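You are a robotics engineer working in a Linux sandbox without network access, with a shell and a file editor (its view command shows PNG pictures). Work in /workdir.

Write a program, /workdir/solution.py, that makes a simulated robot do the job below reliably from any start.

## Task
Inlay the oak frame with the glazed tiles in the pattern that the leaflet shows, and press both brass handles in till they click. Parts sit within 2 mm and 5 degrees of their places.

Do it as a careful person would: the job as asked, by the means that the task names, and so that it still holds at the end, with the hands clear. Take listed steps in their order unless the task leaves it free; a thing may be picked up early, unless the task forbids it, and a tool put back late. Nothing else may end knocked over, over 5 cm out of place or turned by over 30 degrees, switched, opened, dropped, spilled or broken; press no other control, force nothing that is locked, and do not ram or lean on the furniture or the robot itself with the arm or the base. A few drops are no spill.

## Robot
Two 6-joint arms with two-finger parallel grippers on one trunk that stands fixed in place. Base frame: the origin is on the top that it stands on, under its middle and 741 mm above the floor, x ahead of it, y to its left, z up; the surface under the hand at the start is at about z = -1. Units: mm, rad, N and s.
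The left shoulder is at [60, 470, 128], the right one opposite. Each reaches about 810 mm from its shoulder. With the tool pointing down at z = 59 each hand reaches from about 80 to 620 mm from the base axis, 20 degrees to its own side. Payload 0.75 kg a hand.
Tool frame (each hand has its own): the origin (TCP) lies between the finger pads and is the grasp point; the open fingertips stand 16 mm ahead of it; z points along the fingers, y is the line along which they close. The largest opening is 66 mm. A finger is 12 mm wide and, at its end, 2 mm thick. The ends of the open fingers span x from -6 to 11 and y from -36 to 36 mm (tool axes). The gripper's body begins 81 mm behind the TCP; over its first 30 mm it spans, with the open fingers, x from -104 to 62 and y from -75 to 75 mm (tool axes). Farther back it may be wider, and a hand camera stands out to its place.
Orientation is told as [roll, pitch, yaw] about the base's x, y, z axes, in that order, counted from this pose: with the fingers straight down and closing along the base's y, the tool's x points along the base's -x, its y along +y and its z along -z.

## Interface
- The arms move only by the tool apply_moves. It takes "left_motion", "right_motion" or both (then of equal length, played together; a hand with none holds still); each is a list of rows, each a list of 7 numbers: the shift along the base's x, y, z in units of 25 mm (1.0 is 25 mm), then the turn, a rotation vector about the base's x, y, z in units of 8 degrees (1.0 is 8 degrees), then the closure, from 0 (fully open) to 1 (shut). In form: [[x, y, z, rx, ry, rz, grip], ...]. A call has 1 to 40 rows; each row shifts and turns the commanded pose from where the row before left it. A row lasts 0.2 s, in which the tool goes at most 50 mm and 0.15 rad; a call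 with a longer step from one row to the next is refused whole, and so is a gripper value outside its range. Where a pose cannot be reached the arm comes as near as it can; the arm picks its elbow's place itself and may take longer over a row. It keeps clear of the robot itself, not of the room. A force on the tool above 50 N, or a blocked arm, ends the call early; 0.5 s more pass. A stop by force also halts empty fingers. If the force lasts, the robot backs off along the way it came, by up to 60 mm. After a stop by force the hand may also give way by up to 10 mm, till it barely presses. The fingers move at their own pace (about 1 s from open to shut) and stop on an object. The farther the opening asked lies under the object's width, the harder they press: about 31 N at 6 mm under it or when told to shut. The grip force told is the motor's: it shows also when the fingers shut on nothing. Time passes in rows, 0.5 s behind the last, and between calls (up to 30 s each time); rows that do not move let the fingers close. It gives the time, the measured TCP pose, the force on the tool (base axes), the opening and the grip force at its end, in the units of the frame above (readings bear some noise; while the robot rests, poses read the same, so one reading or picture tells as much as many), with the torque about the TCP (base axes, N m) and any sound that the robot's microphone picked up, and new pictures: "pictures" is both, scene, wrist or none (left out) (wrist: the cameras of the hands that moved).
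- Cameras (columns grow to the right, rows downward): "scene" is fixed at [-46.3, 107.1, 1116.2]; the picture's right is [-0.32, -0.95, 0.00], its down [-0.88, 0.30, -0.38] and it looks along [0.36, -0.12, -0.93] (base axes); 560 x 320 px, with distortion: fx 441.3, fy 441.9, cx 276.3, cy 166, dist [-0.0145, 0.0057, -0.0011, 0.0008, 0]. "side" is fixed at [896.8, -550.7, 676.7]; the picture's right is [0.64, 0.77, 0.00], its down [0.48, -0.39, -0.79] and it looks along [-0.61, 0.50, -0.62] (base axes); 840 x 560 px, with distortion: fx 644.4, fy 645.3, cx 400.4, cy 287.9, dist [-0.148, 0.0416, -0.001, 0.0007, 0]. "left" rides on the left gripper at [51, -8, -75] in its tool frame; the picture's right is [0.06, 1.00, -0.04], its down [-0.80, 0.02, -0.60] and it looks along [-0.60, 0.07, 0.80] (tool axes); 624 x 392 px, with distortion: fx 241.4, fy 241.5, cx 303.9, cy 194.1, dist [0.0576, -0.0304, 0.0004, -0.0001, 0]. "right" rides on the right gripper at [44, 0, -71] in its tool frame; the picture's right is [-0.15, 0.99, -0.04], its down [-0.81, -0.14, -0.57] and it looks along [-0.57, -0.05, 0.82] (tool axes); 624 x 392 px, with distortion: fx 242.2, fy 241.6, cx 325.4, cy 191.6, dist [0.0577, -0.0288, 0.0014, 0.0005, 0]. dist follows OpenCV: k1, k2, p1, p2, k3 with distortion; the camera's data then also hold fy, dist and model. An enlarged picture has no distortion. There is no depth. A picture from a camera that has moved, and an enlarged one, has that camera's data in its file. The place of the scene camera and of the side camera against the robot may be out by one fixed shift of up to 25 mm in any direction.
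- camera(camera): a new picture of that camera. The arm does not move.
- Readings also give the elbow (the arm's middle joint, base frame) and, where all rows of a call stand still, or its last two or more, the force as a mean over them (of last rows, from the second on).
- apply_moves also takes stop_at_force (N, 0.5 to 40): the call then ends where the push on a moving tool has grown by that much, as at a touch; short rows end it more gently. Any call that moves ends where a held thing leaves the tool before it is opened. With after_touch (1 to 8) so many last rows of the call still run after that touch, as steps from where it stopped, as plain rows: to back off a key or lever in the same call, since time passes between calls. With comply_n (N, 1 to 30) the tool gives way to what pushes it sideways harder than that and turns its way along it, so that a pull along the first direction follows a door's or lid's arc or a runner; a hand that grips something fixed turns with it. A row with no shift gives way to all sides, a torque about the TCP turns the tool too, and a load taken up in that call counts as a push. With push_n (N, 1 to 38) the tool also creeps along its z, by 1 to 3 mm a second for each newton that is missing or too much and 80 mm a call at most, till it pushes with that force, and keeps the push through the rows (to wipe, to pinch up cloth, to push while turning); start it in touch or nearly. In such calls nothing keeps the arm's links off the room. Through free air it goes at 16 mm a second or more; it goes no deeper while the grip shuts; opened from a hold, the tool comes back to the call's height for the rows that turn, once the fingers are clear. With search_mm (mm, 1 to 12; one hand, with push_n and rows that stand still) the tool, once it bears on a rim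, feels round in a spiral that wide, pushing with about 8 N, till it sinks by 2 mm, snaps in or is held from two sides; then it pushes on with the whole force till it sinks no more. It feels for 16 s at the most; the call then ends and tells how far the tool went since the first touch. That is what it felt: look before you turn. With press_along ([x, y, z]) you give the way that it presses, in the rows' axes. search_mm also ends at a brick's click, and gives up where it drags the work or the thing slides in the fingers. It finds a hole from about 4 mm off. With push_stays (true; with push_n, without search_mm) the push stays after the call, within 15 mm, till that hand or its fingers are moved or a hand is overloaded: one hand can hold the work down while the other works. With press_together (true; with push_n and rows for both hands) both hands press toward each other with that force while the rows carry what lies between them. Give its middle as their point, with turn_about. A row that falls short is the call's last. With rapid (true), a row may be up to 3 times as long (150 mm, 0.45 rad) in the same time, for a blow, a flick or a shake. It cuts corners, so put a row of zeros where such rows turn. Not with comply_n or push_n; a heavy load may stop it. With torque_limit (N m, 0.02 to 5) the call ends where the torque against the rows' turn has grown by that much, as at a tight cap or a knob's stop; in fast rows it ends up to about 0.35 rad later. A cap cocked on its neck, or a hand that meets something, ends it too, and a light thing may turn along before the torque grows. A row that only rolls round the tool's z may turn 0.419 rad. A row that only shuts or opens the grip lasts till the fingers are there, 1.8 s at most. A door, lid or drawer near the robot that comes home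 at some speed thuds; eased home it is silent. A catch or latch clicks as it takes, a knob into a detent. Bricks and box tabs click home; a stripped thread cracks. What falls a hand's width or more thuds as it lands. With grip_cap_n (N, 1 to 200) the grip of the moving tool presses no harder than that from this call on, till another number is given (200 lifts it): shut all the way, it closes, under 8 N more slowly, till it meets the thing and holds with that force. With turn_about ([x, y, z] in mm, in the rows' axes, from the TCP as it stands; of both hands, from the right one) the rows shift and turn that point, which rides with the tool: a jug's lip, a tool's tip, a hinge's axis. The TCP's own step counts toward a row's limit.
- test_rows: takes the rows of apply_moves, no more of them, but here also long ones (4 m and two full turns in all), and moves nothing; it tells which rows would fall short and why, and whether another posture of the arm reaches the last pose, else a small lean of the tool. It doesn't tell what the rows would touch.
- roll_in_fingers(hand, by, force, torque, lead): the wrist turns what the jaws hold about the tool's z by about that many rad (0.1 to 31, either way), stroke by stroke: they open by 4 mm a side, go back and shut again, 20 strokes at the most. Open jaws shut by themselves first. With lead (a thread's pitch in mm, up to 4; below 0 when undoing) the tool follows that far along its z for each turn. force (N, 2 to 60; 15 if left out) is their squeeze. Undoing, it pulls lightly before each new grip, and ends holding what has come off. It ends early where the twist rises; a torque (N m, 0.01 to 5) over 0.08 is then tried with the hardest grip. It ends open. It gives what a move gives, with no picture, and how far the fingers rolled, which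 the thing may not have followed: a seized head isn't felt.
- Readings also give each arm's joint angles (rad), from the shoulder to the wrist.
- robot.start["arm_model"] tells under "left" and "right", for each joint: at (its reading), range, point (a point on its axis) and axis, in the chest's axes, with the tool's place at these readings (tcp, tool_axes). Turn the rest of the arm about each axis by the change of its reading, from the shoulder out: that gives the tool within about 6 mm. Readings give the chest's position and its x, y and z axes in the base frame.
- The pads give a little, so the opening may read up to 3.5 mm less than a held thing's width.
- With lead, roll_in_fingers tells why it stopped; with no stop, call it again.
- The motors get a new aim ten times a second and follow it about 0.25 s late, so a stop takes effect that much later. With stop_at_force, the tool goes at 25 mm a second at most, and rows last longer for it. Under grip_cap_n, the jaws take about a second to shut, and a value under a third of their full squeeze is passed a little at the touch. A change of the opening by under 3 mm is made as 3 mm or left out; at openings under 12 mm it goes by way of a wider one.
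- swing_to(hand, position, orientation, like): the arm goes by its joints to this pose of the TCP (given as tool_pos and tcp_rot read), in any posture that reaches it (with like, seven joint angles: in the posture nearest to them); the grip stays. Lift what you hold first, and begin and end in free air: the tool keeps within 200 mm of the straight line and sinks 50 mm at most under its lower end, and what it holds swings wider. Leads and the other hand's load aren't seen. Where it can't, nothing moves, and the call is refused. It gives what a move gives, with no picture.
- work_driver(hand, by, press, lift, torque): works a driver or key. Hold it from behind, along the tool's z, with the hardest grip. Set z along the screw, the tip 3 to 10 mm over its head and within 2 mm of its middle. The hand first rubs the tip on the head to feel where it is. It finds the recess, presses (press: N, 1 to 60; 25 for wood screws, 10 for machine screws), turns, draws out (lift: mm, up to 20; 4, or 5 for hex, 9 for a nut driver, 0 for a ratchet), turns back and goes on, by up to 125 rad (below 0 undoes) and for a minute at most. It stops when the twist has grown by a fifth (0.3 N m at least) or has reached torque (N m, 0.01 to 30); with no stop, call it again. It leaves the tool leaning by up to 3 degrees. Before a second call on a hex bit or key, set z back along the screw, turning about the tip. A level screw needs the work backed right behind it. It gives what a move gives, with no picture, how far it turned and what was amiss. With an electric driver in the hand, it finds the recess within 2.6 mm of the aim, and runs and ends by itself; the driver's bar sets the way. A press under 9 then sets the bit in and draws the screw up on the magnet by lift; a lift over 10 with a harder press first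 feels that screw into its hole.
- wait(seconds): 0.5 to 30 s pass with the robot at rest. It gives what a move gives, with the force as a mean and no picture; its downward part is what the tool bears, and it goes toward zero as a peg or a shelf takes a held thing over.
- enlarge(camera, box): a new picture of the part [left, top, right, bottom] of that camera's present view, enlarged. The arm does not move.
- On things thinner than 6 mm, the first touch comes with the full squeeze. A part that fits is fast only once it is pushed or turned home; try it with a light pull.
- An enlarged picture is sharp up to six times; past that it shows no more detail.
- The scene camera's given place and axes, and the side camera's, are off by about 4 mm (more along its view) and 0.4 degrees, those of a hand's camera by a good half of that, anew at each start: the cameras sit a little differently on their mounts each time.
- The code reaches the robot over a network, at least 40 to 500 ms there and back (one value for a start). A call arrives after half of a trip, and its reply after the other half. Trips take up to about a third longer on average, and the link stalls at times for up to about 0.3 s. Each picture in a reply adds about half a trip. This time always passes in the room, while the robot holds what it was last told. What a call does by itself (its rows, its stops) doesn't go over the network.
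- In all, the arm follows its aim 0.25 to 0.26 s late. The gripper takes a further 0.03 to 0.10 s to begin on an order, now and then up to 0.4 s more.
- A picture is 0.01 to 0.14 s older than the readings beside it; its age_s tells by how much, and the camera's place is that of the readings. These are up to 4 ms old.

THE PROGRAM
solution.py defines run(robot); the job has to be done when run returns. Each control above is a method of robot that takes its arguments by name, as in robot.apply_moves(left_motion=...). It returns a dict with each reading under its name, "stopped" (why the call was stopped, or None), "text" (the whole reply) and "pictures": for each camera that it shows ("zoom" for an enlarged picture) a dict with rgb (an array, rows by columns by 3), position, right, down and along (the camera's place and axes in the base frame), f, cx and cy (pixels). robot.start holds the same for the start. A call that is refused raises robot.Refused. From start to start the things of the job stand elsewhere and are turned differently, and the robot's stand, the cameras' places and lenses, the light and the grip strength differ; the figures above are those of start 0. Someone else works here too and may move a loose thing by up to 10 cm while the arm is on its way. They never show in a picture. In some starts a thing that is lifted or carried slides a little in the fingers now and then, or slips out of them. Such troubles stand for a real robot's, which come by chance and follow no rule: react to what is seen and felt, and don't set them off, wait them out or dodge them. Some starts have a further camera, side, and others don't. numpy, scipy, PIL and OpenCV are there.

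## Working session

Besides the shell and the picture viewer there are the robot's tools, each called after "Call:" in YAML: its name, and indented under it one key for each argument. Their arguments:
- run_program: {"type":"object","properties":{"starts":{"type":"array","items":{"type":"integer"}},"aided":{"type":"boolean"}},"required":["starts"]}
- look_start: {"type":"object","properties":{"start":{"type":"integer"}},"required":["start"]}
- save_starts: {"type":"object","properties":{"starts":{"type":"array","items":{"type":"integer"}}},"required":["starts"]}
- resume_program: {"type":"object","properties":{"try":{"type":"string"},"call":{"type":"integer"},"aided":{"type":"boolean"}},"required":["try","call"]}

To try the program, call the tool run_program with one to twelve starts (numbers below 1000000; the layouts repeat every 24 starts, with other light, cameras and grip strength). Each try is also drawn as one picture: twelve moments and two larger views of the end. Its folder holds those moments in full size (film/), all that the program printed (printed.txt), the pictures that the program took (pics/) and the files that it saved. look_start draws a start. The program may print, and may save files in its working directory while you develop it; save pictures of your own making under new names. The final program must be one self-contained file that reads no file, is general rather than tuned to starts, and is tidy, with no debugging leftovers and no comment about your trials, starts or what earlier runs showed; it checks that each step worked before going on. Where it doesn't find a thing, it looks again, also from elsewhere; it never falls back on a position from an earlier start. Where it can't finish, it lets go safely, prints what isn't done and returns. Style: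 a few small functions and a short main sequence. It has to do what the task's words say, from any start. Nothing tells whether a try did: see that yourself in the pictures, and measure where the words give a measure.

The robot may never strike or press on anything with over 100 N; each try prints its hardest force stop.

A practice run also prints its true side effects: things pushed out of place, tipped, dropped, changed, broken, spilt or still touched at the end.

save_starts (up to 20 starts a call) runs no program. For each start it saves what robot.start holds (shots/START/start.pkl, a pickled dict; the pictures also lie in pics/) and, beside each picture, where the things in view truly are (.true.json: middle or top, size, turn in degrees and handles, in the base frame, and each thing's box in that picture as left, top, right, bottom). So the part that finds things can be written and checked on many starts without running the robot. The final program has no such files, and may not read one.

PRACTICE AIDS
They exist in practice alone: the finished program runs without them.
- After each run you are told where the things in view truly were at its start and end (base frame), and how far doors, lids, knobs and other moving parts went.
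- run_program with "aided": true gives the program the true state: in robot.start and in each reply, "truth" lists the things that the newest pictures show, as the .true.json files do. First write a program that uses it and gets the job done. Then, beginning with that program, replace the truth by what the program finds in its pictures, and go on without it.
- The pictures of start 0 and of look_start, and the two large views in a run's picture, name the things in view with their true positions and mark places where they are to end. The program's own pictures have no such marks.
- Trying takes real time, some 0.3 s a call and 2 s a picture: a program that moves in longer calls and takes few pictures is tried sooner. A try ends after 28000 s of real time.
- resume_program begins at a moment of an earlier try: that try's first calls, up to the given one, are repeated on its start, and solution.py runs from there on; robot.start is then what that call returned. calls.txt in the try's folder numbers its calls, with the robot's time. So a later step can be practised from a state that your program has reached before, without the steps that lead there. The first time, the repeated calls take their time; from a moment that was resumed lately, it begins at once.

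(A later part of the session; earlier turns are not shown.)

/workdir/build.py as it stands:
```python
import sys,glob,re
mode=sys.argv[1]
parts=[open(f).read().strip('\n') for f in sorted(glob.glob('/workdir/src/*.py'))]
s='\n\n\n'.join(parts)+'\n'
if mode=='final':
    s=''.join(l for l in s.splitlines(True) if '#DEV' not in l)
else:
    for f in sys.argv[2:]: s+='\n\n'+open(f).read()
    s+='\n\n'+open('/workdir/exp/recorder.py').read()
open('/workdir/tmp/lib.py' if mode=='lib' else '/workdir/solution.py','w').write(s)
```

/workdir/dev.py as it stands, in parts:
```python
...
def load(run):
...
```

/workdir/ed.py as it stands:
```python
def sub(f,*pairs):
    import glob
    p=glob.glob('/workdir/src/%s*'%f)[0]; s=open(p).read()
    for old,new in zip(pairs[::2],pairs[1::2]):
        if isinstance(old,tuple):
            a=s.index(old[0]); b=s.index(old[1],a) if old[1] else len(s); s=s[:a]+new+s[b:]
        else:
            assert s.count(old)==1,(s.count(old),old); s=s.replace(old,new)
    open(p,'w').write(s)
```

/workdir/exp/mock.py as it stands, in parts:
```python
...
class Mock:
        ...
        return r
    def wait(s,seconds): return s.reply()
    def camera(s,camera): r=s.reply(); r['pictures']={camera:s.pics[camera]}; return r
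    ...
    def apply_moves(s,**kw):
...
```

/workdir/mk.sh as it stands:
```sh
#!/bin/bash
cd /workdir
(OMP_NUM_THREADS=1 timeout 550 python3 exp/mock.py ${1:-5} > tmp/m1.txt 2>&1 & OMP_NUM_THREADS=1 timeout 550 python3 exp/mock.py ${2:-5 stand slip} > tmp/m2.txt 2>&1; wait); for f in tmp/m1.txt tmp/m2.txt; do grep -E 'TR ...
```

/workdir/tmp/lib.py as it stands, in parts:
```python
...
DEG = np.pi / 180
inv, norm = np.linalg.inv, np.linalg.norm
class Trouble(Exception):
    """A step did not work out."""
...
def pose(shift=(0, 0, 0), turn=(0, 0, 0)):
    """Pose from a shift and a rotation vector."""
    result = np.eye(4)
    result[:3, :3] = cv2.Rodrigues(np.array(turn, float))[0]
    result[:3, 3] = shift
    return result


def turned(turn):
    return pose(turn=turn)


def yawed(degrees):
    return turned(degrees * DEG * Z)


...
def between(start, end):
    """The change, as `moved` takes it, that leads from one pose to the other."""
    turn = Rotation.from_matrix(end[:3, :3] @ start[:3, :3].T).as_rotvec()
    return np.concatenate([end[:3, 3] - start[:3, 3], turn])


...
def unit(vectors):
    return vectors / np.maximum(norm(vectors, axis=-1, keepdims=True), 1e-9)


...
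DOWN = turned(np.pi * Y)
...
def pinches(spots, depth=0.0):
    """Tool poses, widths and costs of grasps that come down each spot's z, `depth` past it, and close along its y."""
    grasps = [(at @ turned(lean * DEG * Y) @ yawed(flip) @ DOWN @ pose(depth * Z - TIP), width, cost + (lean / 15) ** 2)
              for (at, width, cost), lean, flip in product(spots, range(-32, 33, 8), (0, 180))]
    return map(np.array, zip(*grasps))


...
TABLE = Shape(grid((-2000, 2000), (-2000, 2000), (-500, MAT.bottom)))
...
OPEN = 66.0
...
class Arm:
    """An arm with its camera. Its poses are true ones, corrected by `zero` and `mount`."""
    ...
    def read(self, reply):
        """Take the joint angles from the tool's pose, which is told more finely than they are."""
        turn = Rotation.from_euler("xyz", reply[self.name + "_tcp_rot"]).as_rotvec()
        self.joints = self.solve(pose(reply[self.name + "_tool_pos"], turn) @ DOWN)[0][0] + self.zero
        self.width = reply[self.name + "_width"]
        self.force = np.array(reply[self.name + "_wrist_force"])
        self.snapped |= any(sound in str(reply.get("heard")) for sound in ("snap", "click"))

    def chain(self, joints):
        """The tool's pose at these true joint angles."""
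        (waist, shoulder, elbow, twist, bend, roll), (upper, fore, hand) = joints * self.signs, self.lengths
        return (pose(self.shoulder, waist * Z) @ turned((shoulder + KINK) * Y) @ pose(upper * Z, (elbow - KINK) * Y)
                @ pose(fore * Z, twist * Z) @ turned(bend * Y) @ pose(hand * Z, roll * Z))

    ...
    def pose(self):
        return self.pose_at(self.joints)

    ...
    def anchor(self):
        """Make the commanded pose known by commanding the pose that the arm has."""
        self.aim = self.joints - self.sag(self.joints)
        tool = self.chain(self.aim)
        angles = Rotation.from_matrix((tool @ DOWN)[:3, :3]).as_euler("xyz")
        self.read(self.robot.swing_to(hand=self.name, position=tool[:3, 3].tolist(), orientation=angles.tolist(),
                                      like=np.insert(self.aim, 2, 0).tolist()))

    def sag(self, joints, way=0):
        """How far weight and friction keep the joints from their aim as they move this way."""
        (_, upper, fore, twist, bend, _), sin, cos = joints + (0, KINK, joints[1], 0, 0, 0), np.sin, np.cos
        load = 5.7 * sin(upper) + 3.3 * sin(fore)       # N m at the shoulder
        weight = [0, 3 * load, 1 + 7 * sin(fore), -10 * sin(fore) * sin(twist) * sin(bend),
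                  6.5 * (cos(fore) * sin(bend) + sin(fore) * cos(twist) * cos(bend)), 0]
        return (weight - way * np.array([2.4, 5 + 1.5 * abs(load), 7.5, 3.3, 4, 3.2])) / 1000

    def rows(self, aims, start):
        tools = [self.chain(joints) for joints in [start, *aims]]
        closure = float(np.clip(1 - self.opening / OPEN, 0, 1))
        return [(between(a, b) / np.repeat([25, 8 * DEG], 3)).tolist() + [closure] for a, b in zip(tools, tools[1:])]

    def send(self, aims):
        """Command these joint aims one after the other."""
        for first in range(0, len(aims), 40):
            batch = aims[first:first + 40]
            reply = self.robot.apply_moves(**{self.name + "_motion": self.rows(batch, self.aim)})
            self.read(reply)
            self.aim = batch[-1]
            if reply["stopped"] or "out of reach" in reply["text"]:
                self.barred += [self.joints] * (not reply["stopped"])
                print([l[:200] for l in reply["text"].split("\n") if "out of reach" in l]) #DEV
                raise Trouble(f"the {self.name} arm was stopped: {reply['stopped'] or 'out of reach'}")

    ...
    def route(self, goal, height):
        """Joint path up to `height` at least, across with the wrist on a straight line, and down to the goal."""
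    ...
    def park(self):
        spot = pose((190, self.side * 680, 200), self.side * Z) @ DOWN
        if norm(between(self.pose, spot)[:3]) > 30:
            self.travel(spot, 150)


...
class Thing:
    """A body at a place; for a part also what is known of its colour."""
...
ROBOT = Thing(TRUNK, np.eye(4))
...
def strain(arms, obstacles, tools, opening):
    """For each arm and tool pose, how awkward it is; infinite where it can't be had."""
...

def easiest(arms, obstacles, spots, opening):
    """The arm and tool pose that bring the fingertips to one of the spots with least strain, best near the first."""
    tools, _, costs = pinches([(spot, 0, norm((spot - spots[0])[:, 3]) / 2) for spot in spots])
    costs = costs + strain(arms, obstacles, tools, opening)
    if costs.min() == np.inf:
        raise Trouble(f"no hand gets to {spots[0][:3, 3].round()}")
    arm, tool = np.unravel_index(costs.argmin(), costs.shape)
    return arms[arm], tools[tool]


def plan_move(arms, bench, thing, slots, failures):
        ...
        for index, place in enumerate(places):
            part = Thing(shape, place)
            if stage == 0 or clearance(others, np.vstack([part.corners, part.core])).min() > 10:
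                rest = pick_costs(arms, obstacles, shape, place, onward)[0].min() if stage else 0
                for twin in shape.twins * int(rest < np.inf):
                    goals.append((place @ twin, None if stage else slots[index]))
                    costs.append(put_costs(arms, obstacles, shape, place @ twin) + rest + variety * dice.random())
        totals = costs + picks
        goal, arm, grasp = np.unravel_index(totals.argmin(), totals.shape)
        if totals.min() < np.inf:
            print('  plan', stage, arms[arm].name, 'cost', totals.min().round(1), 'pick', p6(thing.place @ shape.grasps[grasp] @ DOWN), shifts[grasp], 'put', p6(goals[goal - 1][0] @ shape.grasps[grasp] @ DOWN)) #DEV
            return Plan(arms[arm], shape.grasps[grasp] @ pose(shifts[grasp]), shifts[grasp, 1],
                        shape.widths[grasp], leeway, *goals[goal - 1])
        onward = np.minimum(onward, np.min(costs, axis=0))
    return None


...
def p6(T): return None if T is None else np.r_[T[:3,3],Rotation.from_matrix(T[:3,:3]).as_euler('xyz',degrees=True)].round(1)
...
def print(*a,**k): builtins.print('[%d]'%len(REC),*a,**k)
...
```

```bash
cd /workdir && cat > exp/e_admit.py <<'EOF'
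def run(robot):
    import time
    arms=[Arm(robot,n) for n in('left','right')]
    for a in arms: a.anchor(); a.park()
    arm=arms[1]; rng=np.random.default_rng(0); out=[]
    obstacles=[Thing(TABLE,pose((0,0,11))),ROBOT]
    for xy in [(56,-278),(20,-305),(100,-320),(190,-400),(200,-470),(60,-200),(90,-60)]:
        mid=np.array([*xy,6.])
        looks=[pose(mid)@t@pose(d*Z) for d,t in product((62,80,105),[yawed(y)@turned(s*DEG*X) for y in range(0,180,30) for s in (0,30,-30)])]
        grips=[pose(mid)@yawed(y) for y in range(0,180,20)]
        for tag,spots,op in (('look',looks,OPEN),('grip',grips,42)):
            tools,_,costs=pinches([(s,0,0) for s in spots])
            c=costs+strain([arm],obstacles,tools,op)[0]
            idx=np.flatnonzero(np.isfinite(c)); idx=idx[np.argsort(c[idx])]
            idx=np.r_[idx[:12],rng.permutation(idx[12:])[:18]].astype(int)
            t0=time.time(); res=''; arm.opening=op; texts=[]
            for i in idx:
                aims=[j-arm.sag(j) for j in arm.route(tools[i],130)]
                rows=arm.rows(aims[::-(1+len(aims)//40)][::-1],arm.aim)
                try: r=robot.test_rows(right_motion=rows); txt=r['text']
                except robot.Refused as e: txt='REFUSED '+str(e)
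                ok='every row is in reach' in txt; res+='.' if ok else 'x'
                out.append((xy,tag,tools[i],ok,txt,len(rows)))
                if not ok: texts.append(txt)
            print(xy,tag,np.isfinite(c).sum(),'of',len(c),res,round(time.time()-t0,1))
    pickle.dump(out,open('admit.pkl','wb'))
EOF
python3 build.py dev exp/e_admit.py
```

```text
(no output)
```

Call:
run_program:
  starts: [212]

```text
start 212: the program ran to its end; ended at 140 s after 408 calls; force stops 0; side effects: none; picture: runs/028_start212/film.png
truly, at the start (base frame, mm): red square tile middle [425.0, -288.0, 10.0], turned 77.0 degrees; red square tile middle [330.0, 446.0, 10.0], turned -114.0 degrees; yellow square tile middle [312.0, -350.0, 10.0], turned 71.0 degrees; yellow square tile middle [238.0, 276.0, 10.0], turned 56.0 degrees; teal square tile middle [149.0, -229.0, 4.0], turned 65.0 degrees; teal square tile middle [45.0, 287.0, -2.0], turned 140.0 degrees; teal square tile middle [302.0, -185.0, 10.0], turned -39.0 degrees; teal square tile middle [498.0, 429.0, 8.0], turned 160.0 degrees; white large triangle tile middle [378.0, 240.0, 10.0], turned -92.0 degrees; white large triangle tile middle [344.0, 362.0, 10.0], turned 177.0 degrees; white large triangle tile middle [56.0, -278.0, -2.0], turned 172.0 degrees; white large triangle tile middle [147.0, 315.0, -2.0], turned -2.0 degrees; yellow large triangle tile middle [462.0, -384.0, 10.0], turned -174.0 degrees; yellow large triangle tile middle [334.0, -263.0, 10.0], turned 164.0 degrees; red small triangle tile middle [394.0, -151.0, 10.0], turned -72.0 degrees; red small triangle tile middle [430.0, 510.0, 7.0], turned -108.0 degrees
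truly, at the end (base frame, mm): red square tile middle [425.0, -288.0, 10.0], turned 77.0 degrees; red square tile middle [330.0, 446.0, 10.0], turned -114.0 degrees; yellow square tile middle [312.0, -350.0, 10.0], turned 71.0 degrees; yellow square tile middle [238.0, 276.0, 10.0], turned 56.0 degrees; teal square tile middle [149.0, -229.0, 4.0], turned 65.0 degrees; teal square tile middle [45.0, 287.0, -2.0], turned 140.0 degrees; teal square tile middle [302.0, -185.0, 10.0], turned -39.0 degrees; teal square tile middle [498.0, 429.0, 8.0], turned 160.0 degrees; white large triangle tile middle [378.0, 240.0, 10.0], turned -92.0 degrees; white large triangle tile middle [344.0, 362.0, 10.0], turned 177.0 degrees; white large triangle tile middle [56.0, -278.0, -2.0], turned 172.0 degrees; white large triangle tile middle [147.0, 315.0, -2.0], turned -2.0 degrees; yellow large triangle tile middle [462.0, -384.0, 10.0], turned -174.0 degrees; yellow large triangle tile middle [334.0, -263.0, 10.0], turned 164.0 degrees; red small triangle tile middle [394.0, -151.0, 10.0], turned -72.0 degrees; red small triangle tile middle [430.0, 510.0, 7.0], turned -108.0 degrees
```

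```bash
cd /workdir && cp tmp/final_027.py solution.py; cut -c1-200 runs/028_start212/printed.txt | head -20; python3 - <<'EOF'
import pickle,collections,re
out=pickle.load(open('/workdir/runs/028_start212/admit.pkl','rb'))
bad=[o for o in out if not o[3]]
print(len(out),len(bad))
c=collections.Counter(re.sub(r'[-\d.]+','N',o[4])[:300] for o in bad)
for k,v in c.most_common(6): print(v,k,'\n')
print([o[4] for o in out if o[3]][0])
for o in bad[:60:6]: print(o[0],o[1],o[5],o[2][:3,3].round(),o[2][:3,2].round(2),o[2][:3,0].round(2),o[4][:130])
st,rec,K=pickle.load(open('/workdir/runs/028_start212/rec.pkl','rb'))
print([ (k,type(v)) for k,v in rec[-1][2].items()])
EOF
```

```text
[38] (56, -278) look 675 of 972 ................x............. 6.9
[68] (56, -278) grip 108 of 162 .................x............ 6.8
[98] (20, -305) look 591 of 972 ...............xx..x.xxxx..... 7.0
[128] (20, -305) grip 74 of 162 .xxx.x....x....x..xxx.xx..xxx. 7.4
[158] (100, -320) look 492 of 972 .............................. 6.6
[188] (100, -320) grip 34 of 162 ...xx.....xx.x.......x........ 6.7
[218] (190, -400) look 461 of 972 .............................. 6.6
[236] (190, -400) grip 18 of 162 ....xx.........x.x 4.0
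[266] (200, -470) look 415 of 972 .............................. 6.5
[288] (200, -470) grip 22 of 162 ...x...xx......xx..... 4.7
[318] (60, -200) look 704 of 972 ................x...........x. 6.8
[348] (60, -200) grip 135 of 162 .............................. 6.6
[378] (90, -60) look 369 of 972 .............................. 6.6
[408] (90, -60) grip 50 of 162 .............................. 6.4
[408] real 100 cpu 4
                                                                                                                                                                                                        
400 40
12 right hand would fall short: row N (row N: the arm would meet the robot's body; short by N mm and N rad; no clear posture reaches the last pose from here; it does with the tool turned by [N, N, N] rad about the base axes) 

8 right hand would fall short: row N, N (row N: the arm would meet the robot's body; short by N mm and N rad; no clear posture reaches the last pose from here; it does with the tool turned by [N, N, N] rad about the base axes) 

3 right hand would fall short: row N, N, N, N, N, N, N, N, N, N, N, N, N, N (row N: joint N at its end (N is at the shoulder); short by N mm and N rad; another posture of the arm reaches the last pose) 

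3 right hand would fall short: row N, N, N, N, N, N, N, N, N, N, N, N, N, N, N, N, N, N, N, N (row N: joint N at its end (N is at the shoulder); short by N mm and N rad; another posture of the arm reaches the last pose) 

2 right hand would fall short: row N, N, N, N, N, N, N, N, N, N, N, N (row N: joint N at its end (N is at the shoulder); short by N mm and N rad; another posture of the arm reaches the last pose) 

2 right hand would fall short: row N, N, N, N, N, N, N, N, N, N, N, N, N (row N: joint N at its end (N is at the shoulder); short by N mm and N rad; another posture of the arm reaches the last pose) 

every row is in reach
(56, -278) look 25 [   0. -299.  108.] [ 0.6  -0.12 -0.79] [ 0.28 -0.89  0.35] right hand would fall short: row 12, 13, 14, 15, 16, 17, 18, 19, 20, 21, 22, 23, 24, 25 (row 12: joint 6 at its end (1 is at the s
(20, -305) look 23 [ -41. -304.  111.] [ 0.5   0.14 -0.86] [ 0.07 -0.99 -0.12] right hand would fall short: row 12, 13, 14, 15, 16, 17, 18, 19, 20, 21, 22, 23 (row 12: joint 6 at its end (1 is at the shoulder)
(20, -305) grip 16 [  23. -304.   22.] [ 0.  0. -1.] [-0.94 -0.34 -0.  ] right hand would fall short: row 15, 16 (row 15: the arm would meet the robot's body; short by 7.0 mm and 0.0 rad; no clear postur
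(20, -305) grip 34 [  11. -302.   19.] [ 0.38 -0.14 -0.91] [ 0.86 -0.31  0.41] right hand would fall short: row 15, 16, 17, 18, 19, 20, 21, 22, 23, 24, 25, 26, 27, 28, 29, 30, 31, 32, 33, 34 (row 15: joint 6 a
(100, -320) grip 15 [ 101. -321.   22.] [ 0.07 -0.12 -0.99] [-0.5   0.86 -0.14] right hand would fall short: row 15 (row 15: the arm would meet the robot's body; short by 24.0 mm and 0.0 rad; no clear posture r
(190, -400) grip 34 [ 191. -400.   22.] [-0.26  0.09 -0.96] [ 0.9  -0.33 -0.28] right hand would fall short: row 33, 34 (row 33: the arm would meet the robot's body; short by 23.0 mm and 0.0 rad; no clear postu
(200, -470) grip 18 [ 203. -468.   22.] [-0.31 -0.26 -0.91] [ 0.7   0.59 -0.41] right hand would fall short: row 17, 18 (row 17: the arm would meet the robot's body; short by 8.0 mm and 0.0 rad; no clear postur
[('stopped', <class 'NoneType'>), ('text', <class 'str'>), ('every row is in reach', <class 'str'>), ('pictures', <class 'dict'>)]
```

```bash
cd /workdir && cp -r src tmp/src_027 && grep -n "\.rows(" src/* && python3 - <<'EOF'
from ed import sub
sub('30',
'''    def rows(self, aims, start):
        tools = [self.chain(joints) for joints in [start, *aims]]
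        closure = float(np.clip(1 - self.opening / OPEN, 0, 1))
        return [(between(a, b) / np.repeat([25, 8 * DEG], 3)).tolist() + [closure] for a, b in zip(tools, tools[1:])]
''',
'''    def motion(self, aims, opening):
        """The rows that lead through these joint aims, under the name by which the robot takes them."""
        tools = [self.chain(joints) for joints in [self.aim, *aims]]
        closure, units = float(np.clip(1 - opening / OPEN, 0, 1)), np.repeat([25, 8 * DEG], 3)
        return {self.name + "_motion": [(between(a, b) / units).tolist() + [closure] for a, b in zip(tools, tools[1:])]}

    def admits(self, goal, opening):
        """Whether the robot would go to the goal and a little beyond; it is asked only close to the arm's base."""
        inward = (self.shoulder - goal[:3, 3]) * (1, 1, 0)
        if norm(inward) > 240:
            return True
        path = self.route(pose(5 * unit(inward) - 3 * Z) @ goal, 130)
        aims = [joints - self.sag(joints) for joints in path[::-1 - len(path) // 40][::-1]]
        return "fall short" not in self.robot.test_rows(**self.motion(aims, opening))["text"]
''',
'''self.robot.apply_moves(**{self.name + "_motion": self.rows(batch, self.aim)})''',
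'''self.robot.apply_moves(**self.motion(batch, self.opening))''')
sub('60',
'''def easiest(arms''',
'''def cheapest(arms, costs, tools, opening):
    """Where the costs are least, once the pairs of arm and tool pose that the robot turns down are struck out."""
    while True:
        *_, arm, tool = index = np.unravel_index(costs.argmin(), costs.shape)
        if costs[index] == np.inf or arms[arm].admits(tools[tool], np.broadcast_to(opening, len(tools))[tool]):
            return index
        print('  turned down', arms[arm].name, p6(tools[tool] @ DOWN)) #DEV
        costs[..., arm, tool] = np.inf


def easiest(arms''',
'''    if costs.min() == np.inf:
        raise Trouble(f"no hand gets to {spots[0][:3, 3].round()}")
    arm, tool = np.unravel_index(costs.argmin(), costs.shape)
''',
'''    arm, tool = cheapest(arms, costs, tools, opening)
    if costs.min() == np.inf:
        raise Trouble(f"no hand gets to {spots[0][:3, 3].round()}")
''',
'''np.unravel_index(totals.argmin(), totals.shape)''',
'''cheapest(arms, totals, thing.place @ shape.grasps, shape.widths + leeway)''')
s=open('exp/mock.py').read()
if 'test_rows' not in s:
    s=s.replace("    def wait(s,seconds)","    def test_rows(s,**kw):\n        rows=list(kw.values())[0]; assert 0<len(rows)<=40; s.nt=getattr(s,'nt',0)+1\n        return dict(text='would fall short' if s.nt%3 else 'every row is in reach')\n    def wait(s,seconds)")
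    open('exp/mock.py','w').write(s)
EOF
diff -r tmp/src_027 src; ./mk.sh 5 '5 slip'; grep -c 'turned down' tmp/m1.txt tmp/m2.txt
```

```text
src/30_arm.py:102:            reply = self.robot.apply_moves(**{self.name + "_motion": self.rows(batch, self.aim)})
diff -r tmp/src_027/30_arm.py src/30_arm.py
93,96c93,106
<     def rows(self, aims, start):
<         tools = [self.chain(joints) for joints in [start, *aims]]
<         closure = float(np.clip(1 - self.opening / OPEN, 0, 1))
<         return [(between(a, b) / np.repeat([25, 8 * DEG], 3)).tolist() + [closure] for a, b in zip(tools, tools[1:])]
---
>     def motion(self, aims, opening):
>         """The rows that lead through these joint aims, under the name by which the robot takes them."""
>         tools = [self.chain(joints) for joints in [self.aim, *aims]]
>         closure, units = float(np.clip(1 - opening / OPEN, 0, 1)), np.repeat([25, 8 * DEG], 3)
>         return {self.name + "_motion": [(between(a, b) / units).tolist() + [closure] for a, b in zip(tools, tools[1:])]}
> 
>     def admits(self, goal, opening):
>         """Whether the robot would go to the goal and a little beyond; it is asked only close to the arm's base."""
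>         inward = (self.shoulder - goal[:3, 3]) * (1, 1, 0)
>         if norm(inward) > 240:
>             return True
>         path = self.route(pose(5 * unit(inward) - 3 * Z) @ goal, 130)
>         aims = [joints - self.sag(joints) for joints in path[::-1 - len(path) // 40][::-1]]
>         return "fall short" not in self.robot.test_rows(**self.motion(aims, opening))["text"]
102c112
<             reply = self.robot.apply_moves(**{self.name + "_motion": self.rows(batch, self.aim)})
---
>             reply = self.robot.apply_moves(**self.motion(batch, self.opening))
diff -r tmp/src_027/60_plan.py src/60_plan.py
78a79,88
> def cheapest(arms, costs, tools, opening):
>     """Where the costs are least, once the pairs of arm and tool pose that the robot turns down are struck out."""
>     while True:
>         *_, arm, tool = index = np.unravel_index(costs.argmin(), costs.shape)
>         if costs[index] == np.inf or arms[arm].admits(tools[tool], np.broadcast_to(opening, len(tools))[tool]):
>             return index
>         print('  turned down', arms[arm].name, p6(tools[tool] @ DOWN)) #DEV
>         costs[..., arm, tool] = np.inf
> 
> 
82a93
>     arm, tool = cheapest(arms, costs, tools, opening)
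85d95
<     arm, tool = np.unravel_index(costs.argmin(), costs.shape)
113c123
<         goal, arm, grasp = np.unravel_index(totals.argmin(), totals.shape)
---
>         goal, arm, grasp = cheapest(arms, totals, thing.place @ shape.grasps, shape.widths + leeway)
seated 8 undone 0
cpu 94.69076442718506 calls 161
TROUBLE the small triangle was lost from sight ['insert', 'align', 'measure', 'track']
seated 8 undone 0
cpu 115.41051435470581 calls 165
tmp/m1.txt:4
tmp/m2.txt:4
```

```bash
cd /workdir && python3 build.py dev
```

```text
(no output)
```

Call:
run_program:
  starts: [212,211,213,215,216,217,218,219,220,222]

```text
start 212: the program ran to its end; ended at 1812 s after 1228 calls; force stops 0; side effects: none; picture: runs/029_start212/film.png
truly, at the start (base frame, mm): red square tile middle [425.0, -288.0, 10.0], turned 77.0 degrees; red square tile middle [330.0, 446.0, 10.0], turned -114.0 degrees; yellow square tile middle [312.0, -350.0, 10.0], turned 71.0 degrees; yellow square tile middle [238.0, 276.0, 10.0], turned 56.0 degrees; teal square tile middle [149.0, -229.0, 4.0], turned 65.0 degrees; teal square tile middle [45.0, 287.0, -2.0], turned 140.0 degrees; teal square tile middle [302.0, -185.0, 10.0], turned -39.0 degrees; teal square tile middle [498.0, 429.0, 8.0], turned 160.0 degrees; white large triangle tile middle [378.0, 240.0, 10.0], turned -92.0 degrees; white large triangle tile middle [344.0, 362.0, 10.0], turned 177.0 degrees; white large triangle tile middle [56.0, -278.0, -2.0], turned 172.0 degrees; white large triangle tile middle [147.0, 315.0, -2.0], turned -2.0 degrees; yellow large triangle tile middle [462.0, -384.0, 10.0], turned -174.0 degrees; yellow large triangle tile middle [334.0, -263.0, 10.0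], turned 164.0 degrees; red small triangle tile middle [394.0, -151.0, 10.0], turned -72.0 degrees; red small triangle tile middle [430.0, 510.0, 7.0], turned -108.0 degrees
truly, at the end (base frame, mm): red square tile middle [294.0, 8.0, 20.0], turned 134.0 degrees; red square tile middle [295.0, 85.0, 20.0], turned -136.0 degrees; yellow square tile middle [333.0, 45.0, 20.0], turned 44.0 degrees; yellow square tile middle [257.0, 46.0, 20.0], turned 44.0 degrees; teal square tile middle [255.0, -28.0, 20.0], turned 44.0 degrees; teal square tile middle [258.0, 123.0, 20.0], turned -136.0 degrees; teal square tile middle [331.0, -30.0, 20.0], turned -46.0 degrees; teal square tile middle [334.0, 122.0, 20.0], turned 134.0 degrees; white large triangle tile middle [238.0, 85.0, 20.0], turned -91.0 degrees; white large triangle tile middle [354.0, 83.0, 20.0], turned 89.0 degrees; white large triangle tile middle [352.0, 7.0, 20.0], turned 89.0 degrees; white large triangle tile middle [236.0, 9.0, 20.0], turned -92.0 degrees; yellow large triangle tile middle [297.0, 142.0, 20.0], turned 179.0 degrees; yellow large triangle tile middle [293.0, -49.0, 20.0], turned -1.0 degrees; red small triangle tile middle [234.0, -49.0, 20.0], turned -1.0 degrees; red small triangle tile middle [356.0, 141.0, 20.0], turned 179.0 degrees

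start 211: the program ran to its end; ended at 1721 s after 1459 calls; force stops 0; side effects: none; picture: runs/029_start211/film.png
truly, at the start (base frame, mm): red square tile middle [466.0, -469.0, 4.0], turned 58.0 degrees; red square tile middle [525.0, -254.0, -2.0], turned 87.0 degrees; yellow square tile middle [249.0, -236.0, 10.0], turned -128.0 degrees; yellow square tile middle [328.0, -184.0, 10.0], turned -47.0 degrees; teal square tile middle [373.0, 431.0, 10.0], turned 0.0 degrees; teal square tile middle [252.0, 423.0, 10.0], turned -57.0 degrees; teal square tile middle [215.0, 212.0, 10.0], turned -80.0 degrees; teal square tile middle [399.0, 299.0, 10.0], turned -106.0 degrees; white large triangle tile middle [357.0, 251.0, 10.0], turned 40.0 degrees; white large triangle tile middle [462.0, 445.0, 10.0], turned 180.0 degrees; white large triangle tile middle [72.0, -310.0, -2.0], turned -18.0 degrees; white large triangle tile middle [173.0, 361.0, -2.0], turned 13.0 degrees; yellow large triangle tile middle [352.0, -281.0, 10.0], turned -36.0 degrees; yellow large triangle tile middle [391.0, -391.0, 10.0], turned 0.0 degrees; red small triangle tile middle [461.0, -170.0, 10.0], turned -93.0 degrees; red small triangle tile middle [489.0, 380.0, 10.0], turned -143.0 degrees
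truly, at the end (base frame, mm): red square tile middle [309.0, -18.0, 20.0], turned 132.0 degrees; red square tile middle [312.0, 57.0, 20.0], turned 133.0 degrees; yellow square tile middle [349.0, 18.0, 20.0], turned -137.0 degrees; yellow square tile middle [273.0, 21.0, 20.0], turned -47.0 degrees; teal square tile middle [345.0, -58.0, 20.0], turned -47.0 degrees; teal square tile middle [270.0, -56.0, 20.0], turned -47.0 degrees; teal square tile middle [276.0, 97.0, 20.0], turned -47.0 degrees; teal square tile middle [352.0, 93.0, 20.0], turned -137.0 degrees; white large triangle tile middle [251.0, -16.0, 20.0], turned -92.0 degrees; white large triangle tile middle [254.0, 59.0, 20.0], turned -92.0 degrees; white large triangle tile middle [368.0, -20.0, 20.0], turned 88.0 degrees; white large triangle tile middle [371.0, 54.0, 20.0], turned 88.0 degrees; yellow large triangle tile middle [307.0, -76.0, 20.0], turned -2.0 degrees; yellow large triangle tile middle [315.0, 114.0, 20.0], turned 178.0 degrees; red small triangle tile middle [367.0, -80.0, 20.0], turned 89.0 degrees; red small triangle tile middle [248.0, -75.0, 20.0], turned -2.0 degrees

start 213: the program ran to its end; ended at 1132 s after 1141 calls; force stops 0; side effects: none; picture: runs/029_start213/film.png
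truly, at the start (base frame, mm): red square tile middle [391.0, -494.0, 3.0], turned -24.0 degrees; red square tile middle [306.0, -452.0, 9.0], turned 164.0 degrees; yellow square tile middle [227.0, 226.0, 15.0], turned -156.0 degrees; yellow square tile middle [291.0, -382.0, 15.0], turned 148.0 degrees; teal square tile middle [319.0, 428.0, 15.0], turned 72.0 degrees; teal square tile middle [106.0, 300.0, 3.0], turned -2.0 degrees; teal square tile middle [330.0, 311.0, 15.0], turned 138.0 degrees; teal square tile middle [308.0, -205.0, 15.0], turned 151.0 degrees; white large triangle tile middle [425.0, -273.0, 15.0], turned -53.0 degrees; white large triangle tile middle [430.0, 370.0, 15.0], turned 116.0 degrees; white large triangle tile middle [323.0, 215.0, 15.0], turned 118.0 degrees; white large triangle tile middle [188.0, 392.0, 15.0], turned 1.0 degrees; yellow large triangle tile middle [498.0, -352.0, 9.0], turned -79.0 degrees; yellow large triangle tile middle [214.0, -355.0, 15.0], turned -99.0 degrees; red small triangle tile middle [391.0, -211.0, 15.0], turned -39.0 degrees; red small triangle tile middle [456.0, 465.0, 15.0], turned 115.0 degrees
truly, at the end (base frame, mm): red square tile middle [291.0, -15.0, 25.0], turned 46.0 degrees; red square tile middle [291.0, 62.0, 25.0], turned -134.0 degrees; yellow square tile middle [252.0, 24.0, 25.0], turned -135.0 degrees; yellow square tile middle [329.0, 25.0, 25.0], turned 136.0 degrees; teal square tile middle [254.0, -53.0, 25.0], turned 46.0 degrees; teal square tile middle [252.0, 100.0, 25.0], turned 46.0 degrees; teal square tile middle [328.0, 99.0, 25.0], turned 136.0 degrees; teal square tile middle [330.0, -51.0, 25.0], turned 136.0 degrees; white large triangle tile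 middle [233.0, -14.0, 25.0], turned -89.0 degrees; white large triangle tile middle [350.0, -13.0, 25.0], turned 90.0 degrees; white large triangle tile middle [348.0, 62.0, 25.0], turned 91.0 degrees; white large triangle tile middle [232.0, 61.0, 25.0], turned -90.0 degrees; yellow large triangle tile middle [289.0, 121.0, 25.0], turned -180.0 degrees; yellow large triangle tile middle [291.0, -72.0, 25.0], turned 1.0 degrees; red small triangle tile middle [232.0, -73.0, 25.0], turned -1.0 degrees; red small triangle tile middle [349.0, 121.0, 25.0], turned -180.0 degrees

start 215: the program ran to its end; ended at 2055 s after 1444 calls; force stops 0; side effects: none; picture: runs/029_start215/film.png
truly, at the start (base frame, mm): red square tile middle [421.0, -468.0, 8.0], turned 151.0 degrees; red square tile middle [520.0, -337.0, 0.0], turned -158.0 degrees; yellow square tile middle [229.0, -305.0, 12.0], turned -17.0 degrees; yellow square tile middle [292.0, 307.0, 12.0], turned -140.0 degrees; teal square tile middle [334.0, 395.0, 12.0], turned 133.0 degrees; teal square tile middle [354.0, -193.0, 12.0], turned 101.0 degrees; teal square tile middle [226.0, 215.0, 12.0], turned -164.0 degrees; teal square tile middle [393.0, 304.0, 12.0], turned -59.0 degrees; white large triangle tile middle [369.0, 198.0, 12.0], turned 89.0 degrees; white large triangle tile middle [444.0, -351.0, 12.0], turned -89.0 degrees; white large triangle tile middle [141.0, -300.0, 0.0], turned -151.0 degrees; white large triangle tile middle [227.0, 358.0, 12.0], turned 113.0 degrees; yellow large triangle tile middle [324.0, -306.0, 12.0], turned 57.0 degrees; yellow large triangle tile middle [468.0, 302.0, 12.0], turned 108.0 degrees; red small triangle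 tile middle [443.0, -164.0, 12.0], turned -161.0 degrees; red small triangle tile middle [207.0, 471.0, 9.0], turned -135.0 degrees
truly, at the end (base frame, mm): red square tile middle [312.0, -33.0, 22.0], turned -138.0 degrees; red square tile middle [315.0, 43.0, 22.0], turned -138.0 degrees; yellow square tile middle [276.0, 7.0, 22.0], turned -48.0 degrees; yellow square tile middle [352.0, 3.0, 22.0], turned -137.0 degrees; teal square tile middle [348.0, -73.0, 22.0], turned 132.0 degrees; teal square tile middle [273.0, -69.0, 22.0], turned 132.0 degrees; teal square tile middle [279.0, 82.0, 22.0], turned -138.0 degrees; teal square tile middle [355.0, 79.0, 22.0], turned -48.0 degrees; white large triangle tile middle [374.0, 40.0, 22.0], turned 87.0 degrees; white large triangle tile middle [254.0, -30.0, 22.0], turned -93.0 degrees; white large triangle tile middle [370.0, -35.0, 22.0], turned 87.0 degrees; white large triangle tile middle [257.0, 47.0, 22.0], turned -93.0 degrees; yellow large triangle tile middle [310.0, -91.0, 22.0], turned -3.0 degrees; yellow large triangle tile middle [318.0, 101.0, 22.0], turned 177.0 degrees; red small triangle tile middle [251.0, -89.0, 22.0], turned -3.0 degrees; red small triangle tile middle [377.0, 99.0, 22.0], turned 177.0 degrees

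start 216: the program ran to its end; ended at 1496 s after 1290 calls; force stops 0; side effects: none; picture: runs/029_start216/film.png
truly, at the start (base frame, mm): red square tile middle [490.0, -364.0, 17.0], turned -142.0 degrees; red square tile middle [261.0, 276.0, 17.0], turned -76.0 degrees; yellow square tile middle [521.0, 436.0, 17.0], turned -16.0 degrees; yellow square tile middle [274.0, 429.0, 17.0], turned 138.0 degrees; teal square tile middle [219.0, -390.0, 17.0], turned 144.0 degrees; teal square tile middle [354.0, -154.0, 17.0], turned 78.0 degrees; teal square tile middle [324.0, -320.0, 17.0], turned 164.0 degrees; teal square tile middle [376.0, 334.0, 17.0], turned -32.0 degrees; white large triangle tile middle [339.0, -253.0, 17.0], turned 167.0 degrees; white large triangle tile middle [349.0, 485.0, 17.0], turned -16.0 degrees; white large triangle tile middle [340.0, 271.0, 17.0], turned 165.0 degrees; white large triangle tile middle [196.0, 411.0, 5.0], turned 94.0 degrees; yellow large triangle tile middle [422.0, -448.0, 8.0], turned 123.0 degrees; yellow large triangle tile middle [342.0, -380.0, 17.0], turned -44.0 degrees; red small triangle tile middle [418.0, -147.0, 17.0], turned 117.0 degrees; red small triangle tile middle [478.0, 390.0, 17.0], turned 17.0 degrees
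truly, at the end (base frame, mm): red square tile middle [315.0, 0.0, 27.0], turned -137.0 degrees; red square tile middle [318.0, 76.0, 27.0], turned -47.0 degrees; yellow square tile middle [279.0, 40.0, 27.0], turned -47.0 degrees; yellow square tile middle [355.0, 37.0, 27.0], turned 133.0 degrees; teal square tile middle [358.0, 112.0, 27.0], turned -47.0 degrees; teal square tile middle [276.0, -36.0, 27.0], turned 132.0 degrees; teal square tile middle [352.0, -39.0, 27.0], turned 133.0 degrees; teal square tile middle [282.0, 116.0, 27.0], turned -48.0 degrees; white large triangle tile middle [258.0, 3.0, 27.0], turned -93.0 degrees; white large triangle tile middle [374.0, -2.0, 27.0], turned 87.0 degrees; white large triangle tile middle [376.0, 74.0, 27.0], turned 88.0 degrees; white large triangle tile middle [261.0, 78.0, 27.0], turned -92.0 degrees; yellow large triangle tile middle [320.0, 134.0, 27.0], turned 177.0 degrees; yellow large triangle tile middle [314.0, -57.0, 27.0], turned -2.0 degrees; red small triangle tile middle [373.0, -61.0, 27.0], turned 87.0 degrees; red small triangle tile middle [255.0, -57.0, 27.0], turned -2.0 degrees

start 217: the program ran to its end; ended at 1384 s after 1123 calls; force stops 0; side effects: none; picture: runs/029_start217/film.png
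truly, at the start (base frame, mm): red square tile middle [347.0, 411.0, 14.0], turned -57.0 degrees; red square tile middle [544.0, -459.0, 9.0], turned -16.0 degrees; yellow square tile middle [420.0, -386.0, 14.0], turned -63.0 degrees; yellow square tile middle [251.0, -332.0, 14.0], turned 98.0 degrees; teal square tile middle [382.0, -220.0, 14.0], turned -140.0 degrees; teal square tile middle [192.0, 339.0, 9.0], turned -9.0 degrees; teal square tile middle [339.0, 320.0, 14.0], turned -153.0 degrees; teal square tile middle [451.0, 399.0, 14.0], turned -133.0 degrees; white large triangle tile middle [557.0, -350.0, 2.0], turned 60.0 degrees; white large triangle tile middle [483.0, 292.0, 14.0], turned 59.0 degrees; white large triangle tile middle [154.0, -326.0, 2.0], turned -155.0 degrees; white large triangle tile middle [377.0, 192.0, 14.0], turned -38.0 degrees; yellow large triangle tile middle [455.0, -532.0, 2.0], turned -155.0 degrees; yellow large triangle tile middle [277.0, 413.0, 14.0], turned 100.0 degrees; red small triangle tile middle [441.0, -248.0, 14.0], turned -44.0 degrees; red small triangle tile middle [456.0, 304.0, 14.0], turned -64.0 degrees
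truly, at the end (base frame, mm): red square tile middle [329.0, 27.0, 24.0], turned -44.0 degrees; red square tile middle [331.0, -50.0, 24.0], turned 46.0 degrees; yellow square tile middle [367.0, -10.0, 24.0], turned -44.0 degrees; yellow square tile middle [292.0, -12.0, 24.0], turned 46.0 degrees; teal square tile middle [293.0, -88.0, 24.0], turned -133.0 degrees; teal square tile middle [290.0, 63.0, 24.0], turned 46.0 degrees; teal square tile middle [369.0, -86.0, 24.0], turned 46.0 degrees; teal square tile middle [365.0, 65.0, 24.0], turned 136.0 degrees; white large triangle tile middle [388.0, -48.0, 24.0], turned 92.0 degrees; white large triangle tile middle [386.0, 28.0, 24.0], turned 91.0 degrees; white large triangle tile middle [273.0, -50.0, 24.0], turned -89.0 degrees; white large triangle tile middle [271.0, 26.0, 24.0], turned -89.0 degrees; yellow large triangle tile middle [332.0, -107.0, 24.0], turned 1.0 degrees; yellow large triangle tile middle [328.0, 85.0, 24.0], turned -179.0 degrees; red small triangle tile middle [274.0, -110.0, 24.0], turned 1.0 degrees; red small triangle tile middle [386.0, 87.0, 24.0], turned -179.0 degrees

start 218: the program ran to its end; ended at 1304 s after 1350 calls; force stops 0; side effects: none; picture: runs/029_start218/film.png
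truly, at the start (base frame, mm): red square tile middle [380.0, -309.0, 17.0], turned 10.0 degrees; red square tile middle [363.0, -392.0, 17.0], turned -56.0 degrees; yellow square tile middle [394.0, 474.0, 17.0], turned 80.0 degrees; yellow square tile middle [298.0, -153.0, 17.0], turned 67.0 degrees; teal square tile middle [242.0, -330.0, 17.0], turned -63.0 degrees; teal square tile middle [162.0, 290.0, 11.0], turned -118.0 degrees; teal square tile middle [262.0, 233.0, 17.0], turned -88.0 degrees; teal square tile middle [340.0, 346.0, 17.0], turned -13.0 degrees; white large triangle tile middle [514.0, -243.0, 5.0], turned 145.0 degrees; white large triangle tile middle [316.0, 252.0, 17.0], turned -83.0 degrees; white large triangle tile middle [121.0, -227.0, 5.0], turned -65.0 degrees; white large triangle tile middle [484.0, 338.0, 17.0], turned 9.0 degrees; yellow large triangle tile middle [471.0, -373.0, 17.0], turned -142.0 degrees; yellow large triangle tile middle [225.0, 443.0, 17.0], turned -28.0 degrees; red small triangle tile middle [425.0, -188.0, 17.0], turned 80.0 degrees; red small triangle tile middle [487.0, 405.0, 17.0], turned 46.0 degrees
truly, at the end (base frame, mm): red square tile middle [303.0, 1.0, 27.0], turned 45.0 degrees; red square tile middle [302.0, 75.0, 27.0], turned -45.0 degrees; yellow square tile middle [265.0, 38.0, 27.0], turned 136.0 degrees; yellow square tile middle [340.0, 38.0, 27.0], turned 45.0 degrees; teal square tile middle [340.0, -37.0, 27.0], turned -44.0 degrees; teal square tile middle [340.0, 113.0, 27.0], turned -45.0 degrees; teal square tile middle [264.0, 113.0, 27.0], turned -134.0 degrees; teal square tile middle [264.0, -38.0, 27.0], turned -45.0 degrees; white large triangle tile middle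 [360.0, 77.0, 27.0], turned 90.0 degrees; white large triangle tile middle [244.0, 76.0, 27.0], turned -89.0 degrees; white large triangle tile middle [361.0, 1.0, 27.0], turned 90.0 degrees; white large triangle tile middle [245.0, 0.0, 27.0], turned -90.0 degrees; yellow large triangle tile middle [303.0, -58.0, 27.0], turned 1.0 degrees; yellow large triangle tile middle [302.0, 134.0, 27.0], turned -179.0 degrees; red small triangle tile middle [362.0, -58.0, 27.0], turned 90.0 degrees; red small triangle tile middle [242.0, 135.0, 27.0], turned -90.0 degrees

start 219: the program ran to its end; ended at 1262 s after 1232 calls; force stops 0; side effects: none; picture: runs/029_start219/film.png
truly, at the start (base frame, mm): red square tile middle [302.0, 233.0, 14.0], turned -58.0 degrees; red square tile middle [507.0, -370.0, 14.0], turned 145.0 degrees; yellow square tile middle [371.0, -369.0, 14.0], turned 29.0 degrees; yellow square tile middle [358.0, -268.0, 14.0], turned 145.0 degrees; teal square tile middle [258.0, -414.0, 14.0], turned 20.0 degrees; teal square tile middle [129.0, 272.0, 2.0], turned -51.0 degrees; teal square tile middle [168.0, 144.0, 11.0], turned 116.0 degrees; teal square tile middle [350.0, 329.0, 14.0], turned -32.0 degrees; white large triangle tile middle [399.0, -460.0, 14.0], turned -84.0 degrees; white large triangle tile middle [382.0, 135.0, 14.0], turned -86.0 degrees; white large triangle tile middle [246.0, -500.0, 14.0], turned 162.0 degrees; white large triangle tile middle [217.0, 198.0, 14.0], turned 52.0 degrees; yellow large triangle tile middle [491.0, -455.0, 14.0], turned -25.0 degrees; yellow large triangle tile middle [438.0, 253.0, 14.0], turned 106.0 degrees; red small triangle tile middle [452.0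, -204.0, 14.0], turned 81.0 degrees; red small triangle tile middle [449.0, 345.0, 14.0], turned 2.0 degrees
truly, at the end (base frame, mm): red square tile middle [300.0, -25.0, 24.0], turned -42.0 degrees; red square tile middle [303.0, -102.0, 24.0], turned 138.0 degrees; yellow square tile middle [340.0, -62.0, 24.0], turned 49.0 degrees; yellow square tile middle [263.0, -66.0, 24.0], turned -132.0 degrees; teal square tile middle [343.0, -138.0, 24.0], turned 48.0 degrees; teal square tile middle [335.0, 14.0, 24.0], turned -42.0 degrees; teal square tile middle [259.0, 10.0, 24.0], turned 138.0 degrees; teal square tile middle [268.0, -141.0, 24.0], turned 138.0 degrees; white large triangle tile middle [246.0, -105.0, 24.0], turned -87.0 degrees; white large triangle tile middle [242.0, -29.0, 24.0], turned -86.0 degrees; white large triangle tile middle [362.0, -99.0, 24.0], turned 93.0 degrees; white large triangle tile middle [358.0, -23.0, 24.0], turned 93.0 degrees; yellow large triangle tile middle [307.0, -159.0, 24.0], turned 3.0 degrees; yellow large triangle tile middle [297.0, 32.0, 24.0], turned -177.0 degrees; red small triangle tile middle [366.0, -158.0, 24.0], turned 93.0 degrees; red small triangle tile middle [238.0, 30.0, 24.0], turned -88.0 degrees

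start 220: the program ran to its end; ended at 1434 s after 1157 calls; force stops 0; side effects: none; picture: runs/029_start220/film.png
truly, at the start (base frame, mm): red square tile middle [370.0, -531.0, 0.0], turned 150.0 degrees; red square tile middle [537.0, -318.0, 8.0], turned 19.0 degrees; yellow square tile middle [248.0, -382.0, 12.0], turned 97.0 degrees; yellow square tile middle [346.0, -240.0, 12.0], turned -94.0 degrees; teal square tile middle [342.0, 420.0, 12.0], turned -36.0 degrees; teal square tile middle [128.0, 207.0, 0.0], turned -131.0 degrees; teal square tile middle [256.0, 164.0, 12.0], turned 22.0 degrees; teal square tile middle [454.0, 312.0, 12.0], turned -53.0 degrees; white large triangle tile middle [426.0, -406.0, 12.0], turned -112.0 degrees; white large triangle tile middle [357.0, 313.0, 12.0], turned 64.0 degrees; white large triangle tile middle [339.0, 177.0, 12.0], turned -102.0 degrees; white large triangle tile middle [241.0, 279.0, 12.0], turned 86.0 degrees; yellow large triangle tile middle [348.0, -355.0, 12.0], turned 88.0 degrees; yellow large triangle tile middle [260.0, -459.0, 12.0], turned 132.0 degrees; red small triangle tile middle [407.0, -222.0, 12.0], turned -14.0 degrees; red small triangle tile middle [457.0, 433.0, 0.0], turned 165.0 degrees
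truly, at the end (base frame, mm): red square tile middle [301.0, 3.0, 22.0], turned -130.0 degrees; red square tile middle [307.0, -71.0, 22.0], turned 50.0 degrees; yellow square tile middle [342.0, -32.0, 22.0], turned 140.0 degrees; yellow square tile middle [266.0, -38.0, 22.0], turned -40.0 degrees; teal square tile middle [348.0, -106.0, 22.0], turned 140.0 degrees; teal square tile middle [335.0, 44.0, 22.0], turned -40.0 degrees; teal square tile middle [260.0, 37.0, 22.0], turned -40.0 degrees; teal square tile middle [273.0, -113.0, 22.0], turned -40.0 degrees; white large triangle tile middle [250.0, -77.0, 22.0], turned -85.0 degrees; white large triangle tile middle [358.0, 9.0, 22.0], turned 95.0 degrees; white large triangle tile middle [244.0, -2.0, 22.0], turned -85.0 degrees; white large triangle tile middle [364.0, -67.0, 22.0], turned 95.0 degrees; yellow large triangle tile middle [296.0, 62.0, 22.0], turned -175.0 degrees; yellow large triangle tile middle [312.0, -129.0, 22.0], turned 5.0 degrees; red small triangle tile middle [254.0, -136.0, 22.0], turned 5.0 degrees; red small triangle tile middle [236.0, 58.0, 22.0], turned -85.0 degrees

start 222: the program ran to its end; ended at 1326 s after 1097 calls; force stops 0; side effects: none; picture: runs/029_start222/film.png
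truly, at the start (base frame, mm): red square tile middle [460.0, -306.0, 17.0], turned 105.0 degrees; red square tile middle [426.0, 299.0, 17.0], turned -130.0 degrees; yellow square tile middle [317.0, 389.0, 17.0], turned -89.0 degrees; yellow square tile middle [357.0, -191.0, 17.0], turned -152.0 degrees; teal square tile middle [210.0, -295.0, 15.0], turned -110.0 degrees; teal square tile middle [218.0, 298.0, 17.0], turned 146.0 degrees; teal square tile middle [276.0, 231.0, 17.0], turned 171.0 degrees; teal square tile middle [478.0, -228.0, 17.0], turned -91.0 degrees; white large triangle tile middle [412.0, -325.0, 17.0], turned -35.0 degrees; white large triangle tile middle [374.0, 218.0, 17.0], turned 9.0 degrees; white large triangle tile middle [319.0, -413.0, 17.0], turned 174.0 degrees; white large triangle tile middle [254.0, 425.0, 17.0], turned -64.0 degrees; yellow large triangle tile middle [480.0, 358.0, 17.0], turned 122.0 degrees; yellow large triangle tile middle [497.0, -427.0, 17.0], turned 159.0 degrees; red small triangle tile middle [448.0, -131.0, 17.0], turned 124.0 degrees; red small triangle tile middle [425.0, 427.0, 17.0], turned -169.0 degrees
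truly, at the end (base frame, mm): red square tile middle [325.0, -33.0, 27.0], turned 135.0 degrees; red square tile middle [324.0, 42.0, 27.0], turned -134.0 degrees; yellow square tile middle [287.0, 5.0, 27.0], turned -45.0 degrees; yellow square tile middle [363.0, 5.0, 27.0], turned -134.0 degrees; teal square tile middle [288.0, -71.0, 27.0], turned -135.0 degrees; teal square tile middle [287.0, 80.0, 27.0], turned 136.0 degrees; teal square tile middle [362.0, 80.0, 27.0], turned -135.0 degrees; teal square tile middle [364.0, -71.0, 27.0], turned -135.0 degrees; white large triangle tile middle [267.0, -34.0, 27.0], turned -90.0 degrees; white large triangle tile middle [267.0, 43.0, 27.0], turned -90.0 degrees; white large triangle tile middle [383.0, -33.0, 27.0], turned 91.0 degrees; white large triangle tile middle [382.0, 44.0, 27.0], turned 90.0 degrees; yellow large triangle tile middle [324.0, 100.0, 27.0], turned -179.0 degrees; yellow large triangle tile middle [326.0, -91.0, 27.0], turned 1.0 degrees; red small triangle tile middle [384.0, -92.0, 27.0], turned 91.0 degrees; red small triangle tile middle [383.0, 101.0, 27.0], turned -180.0 degrees
```

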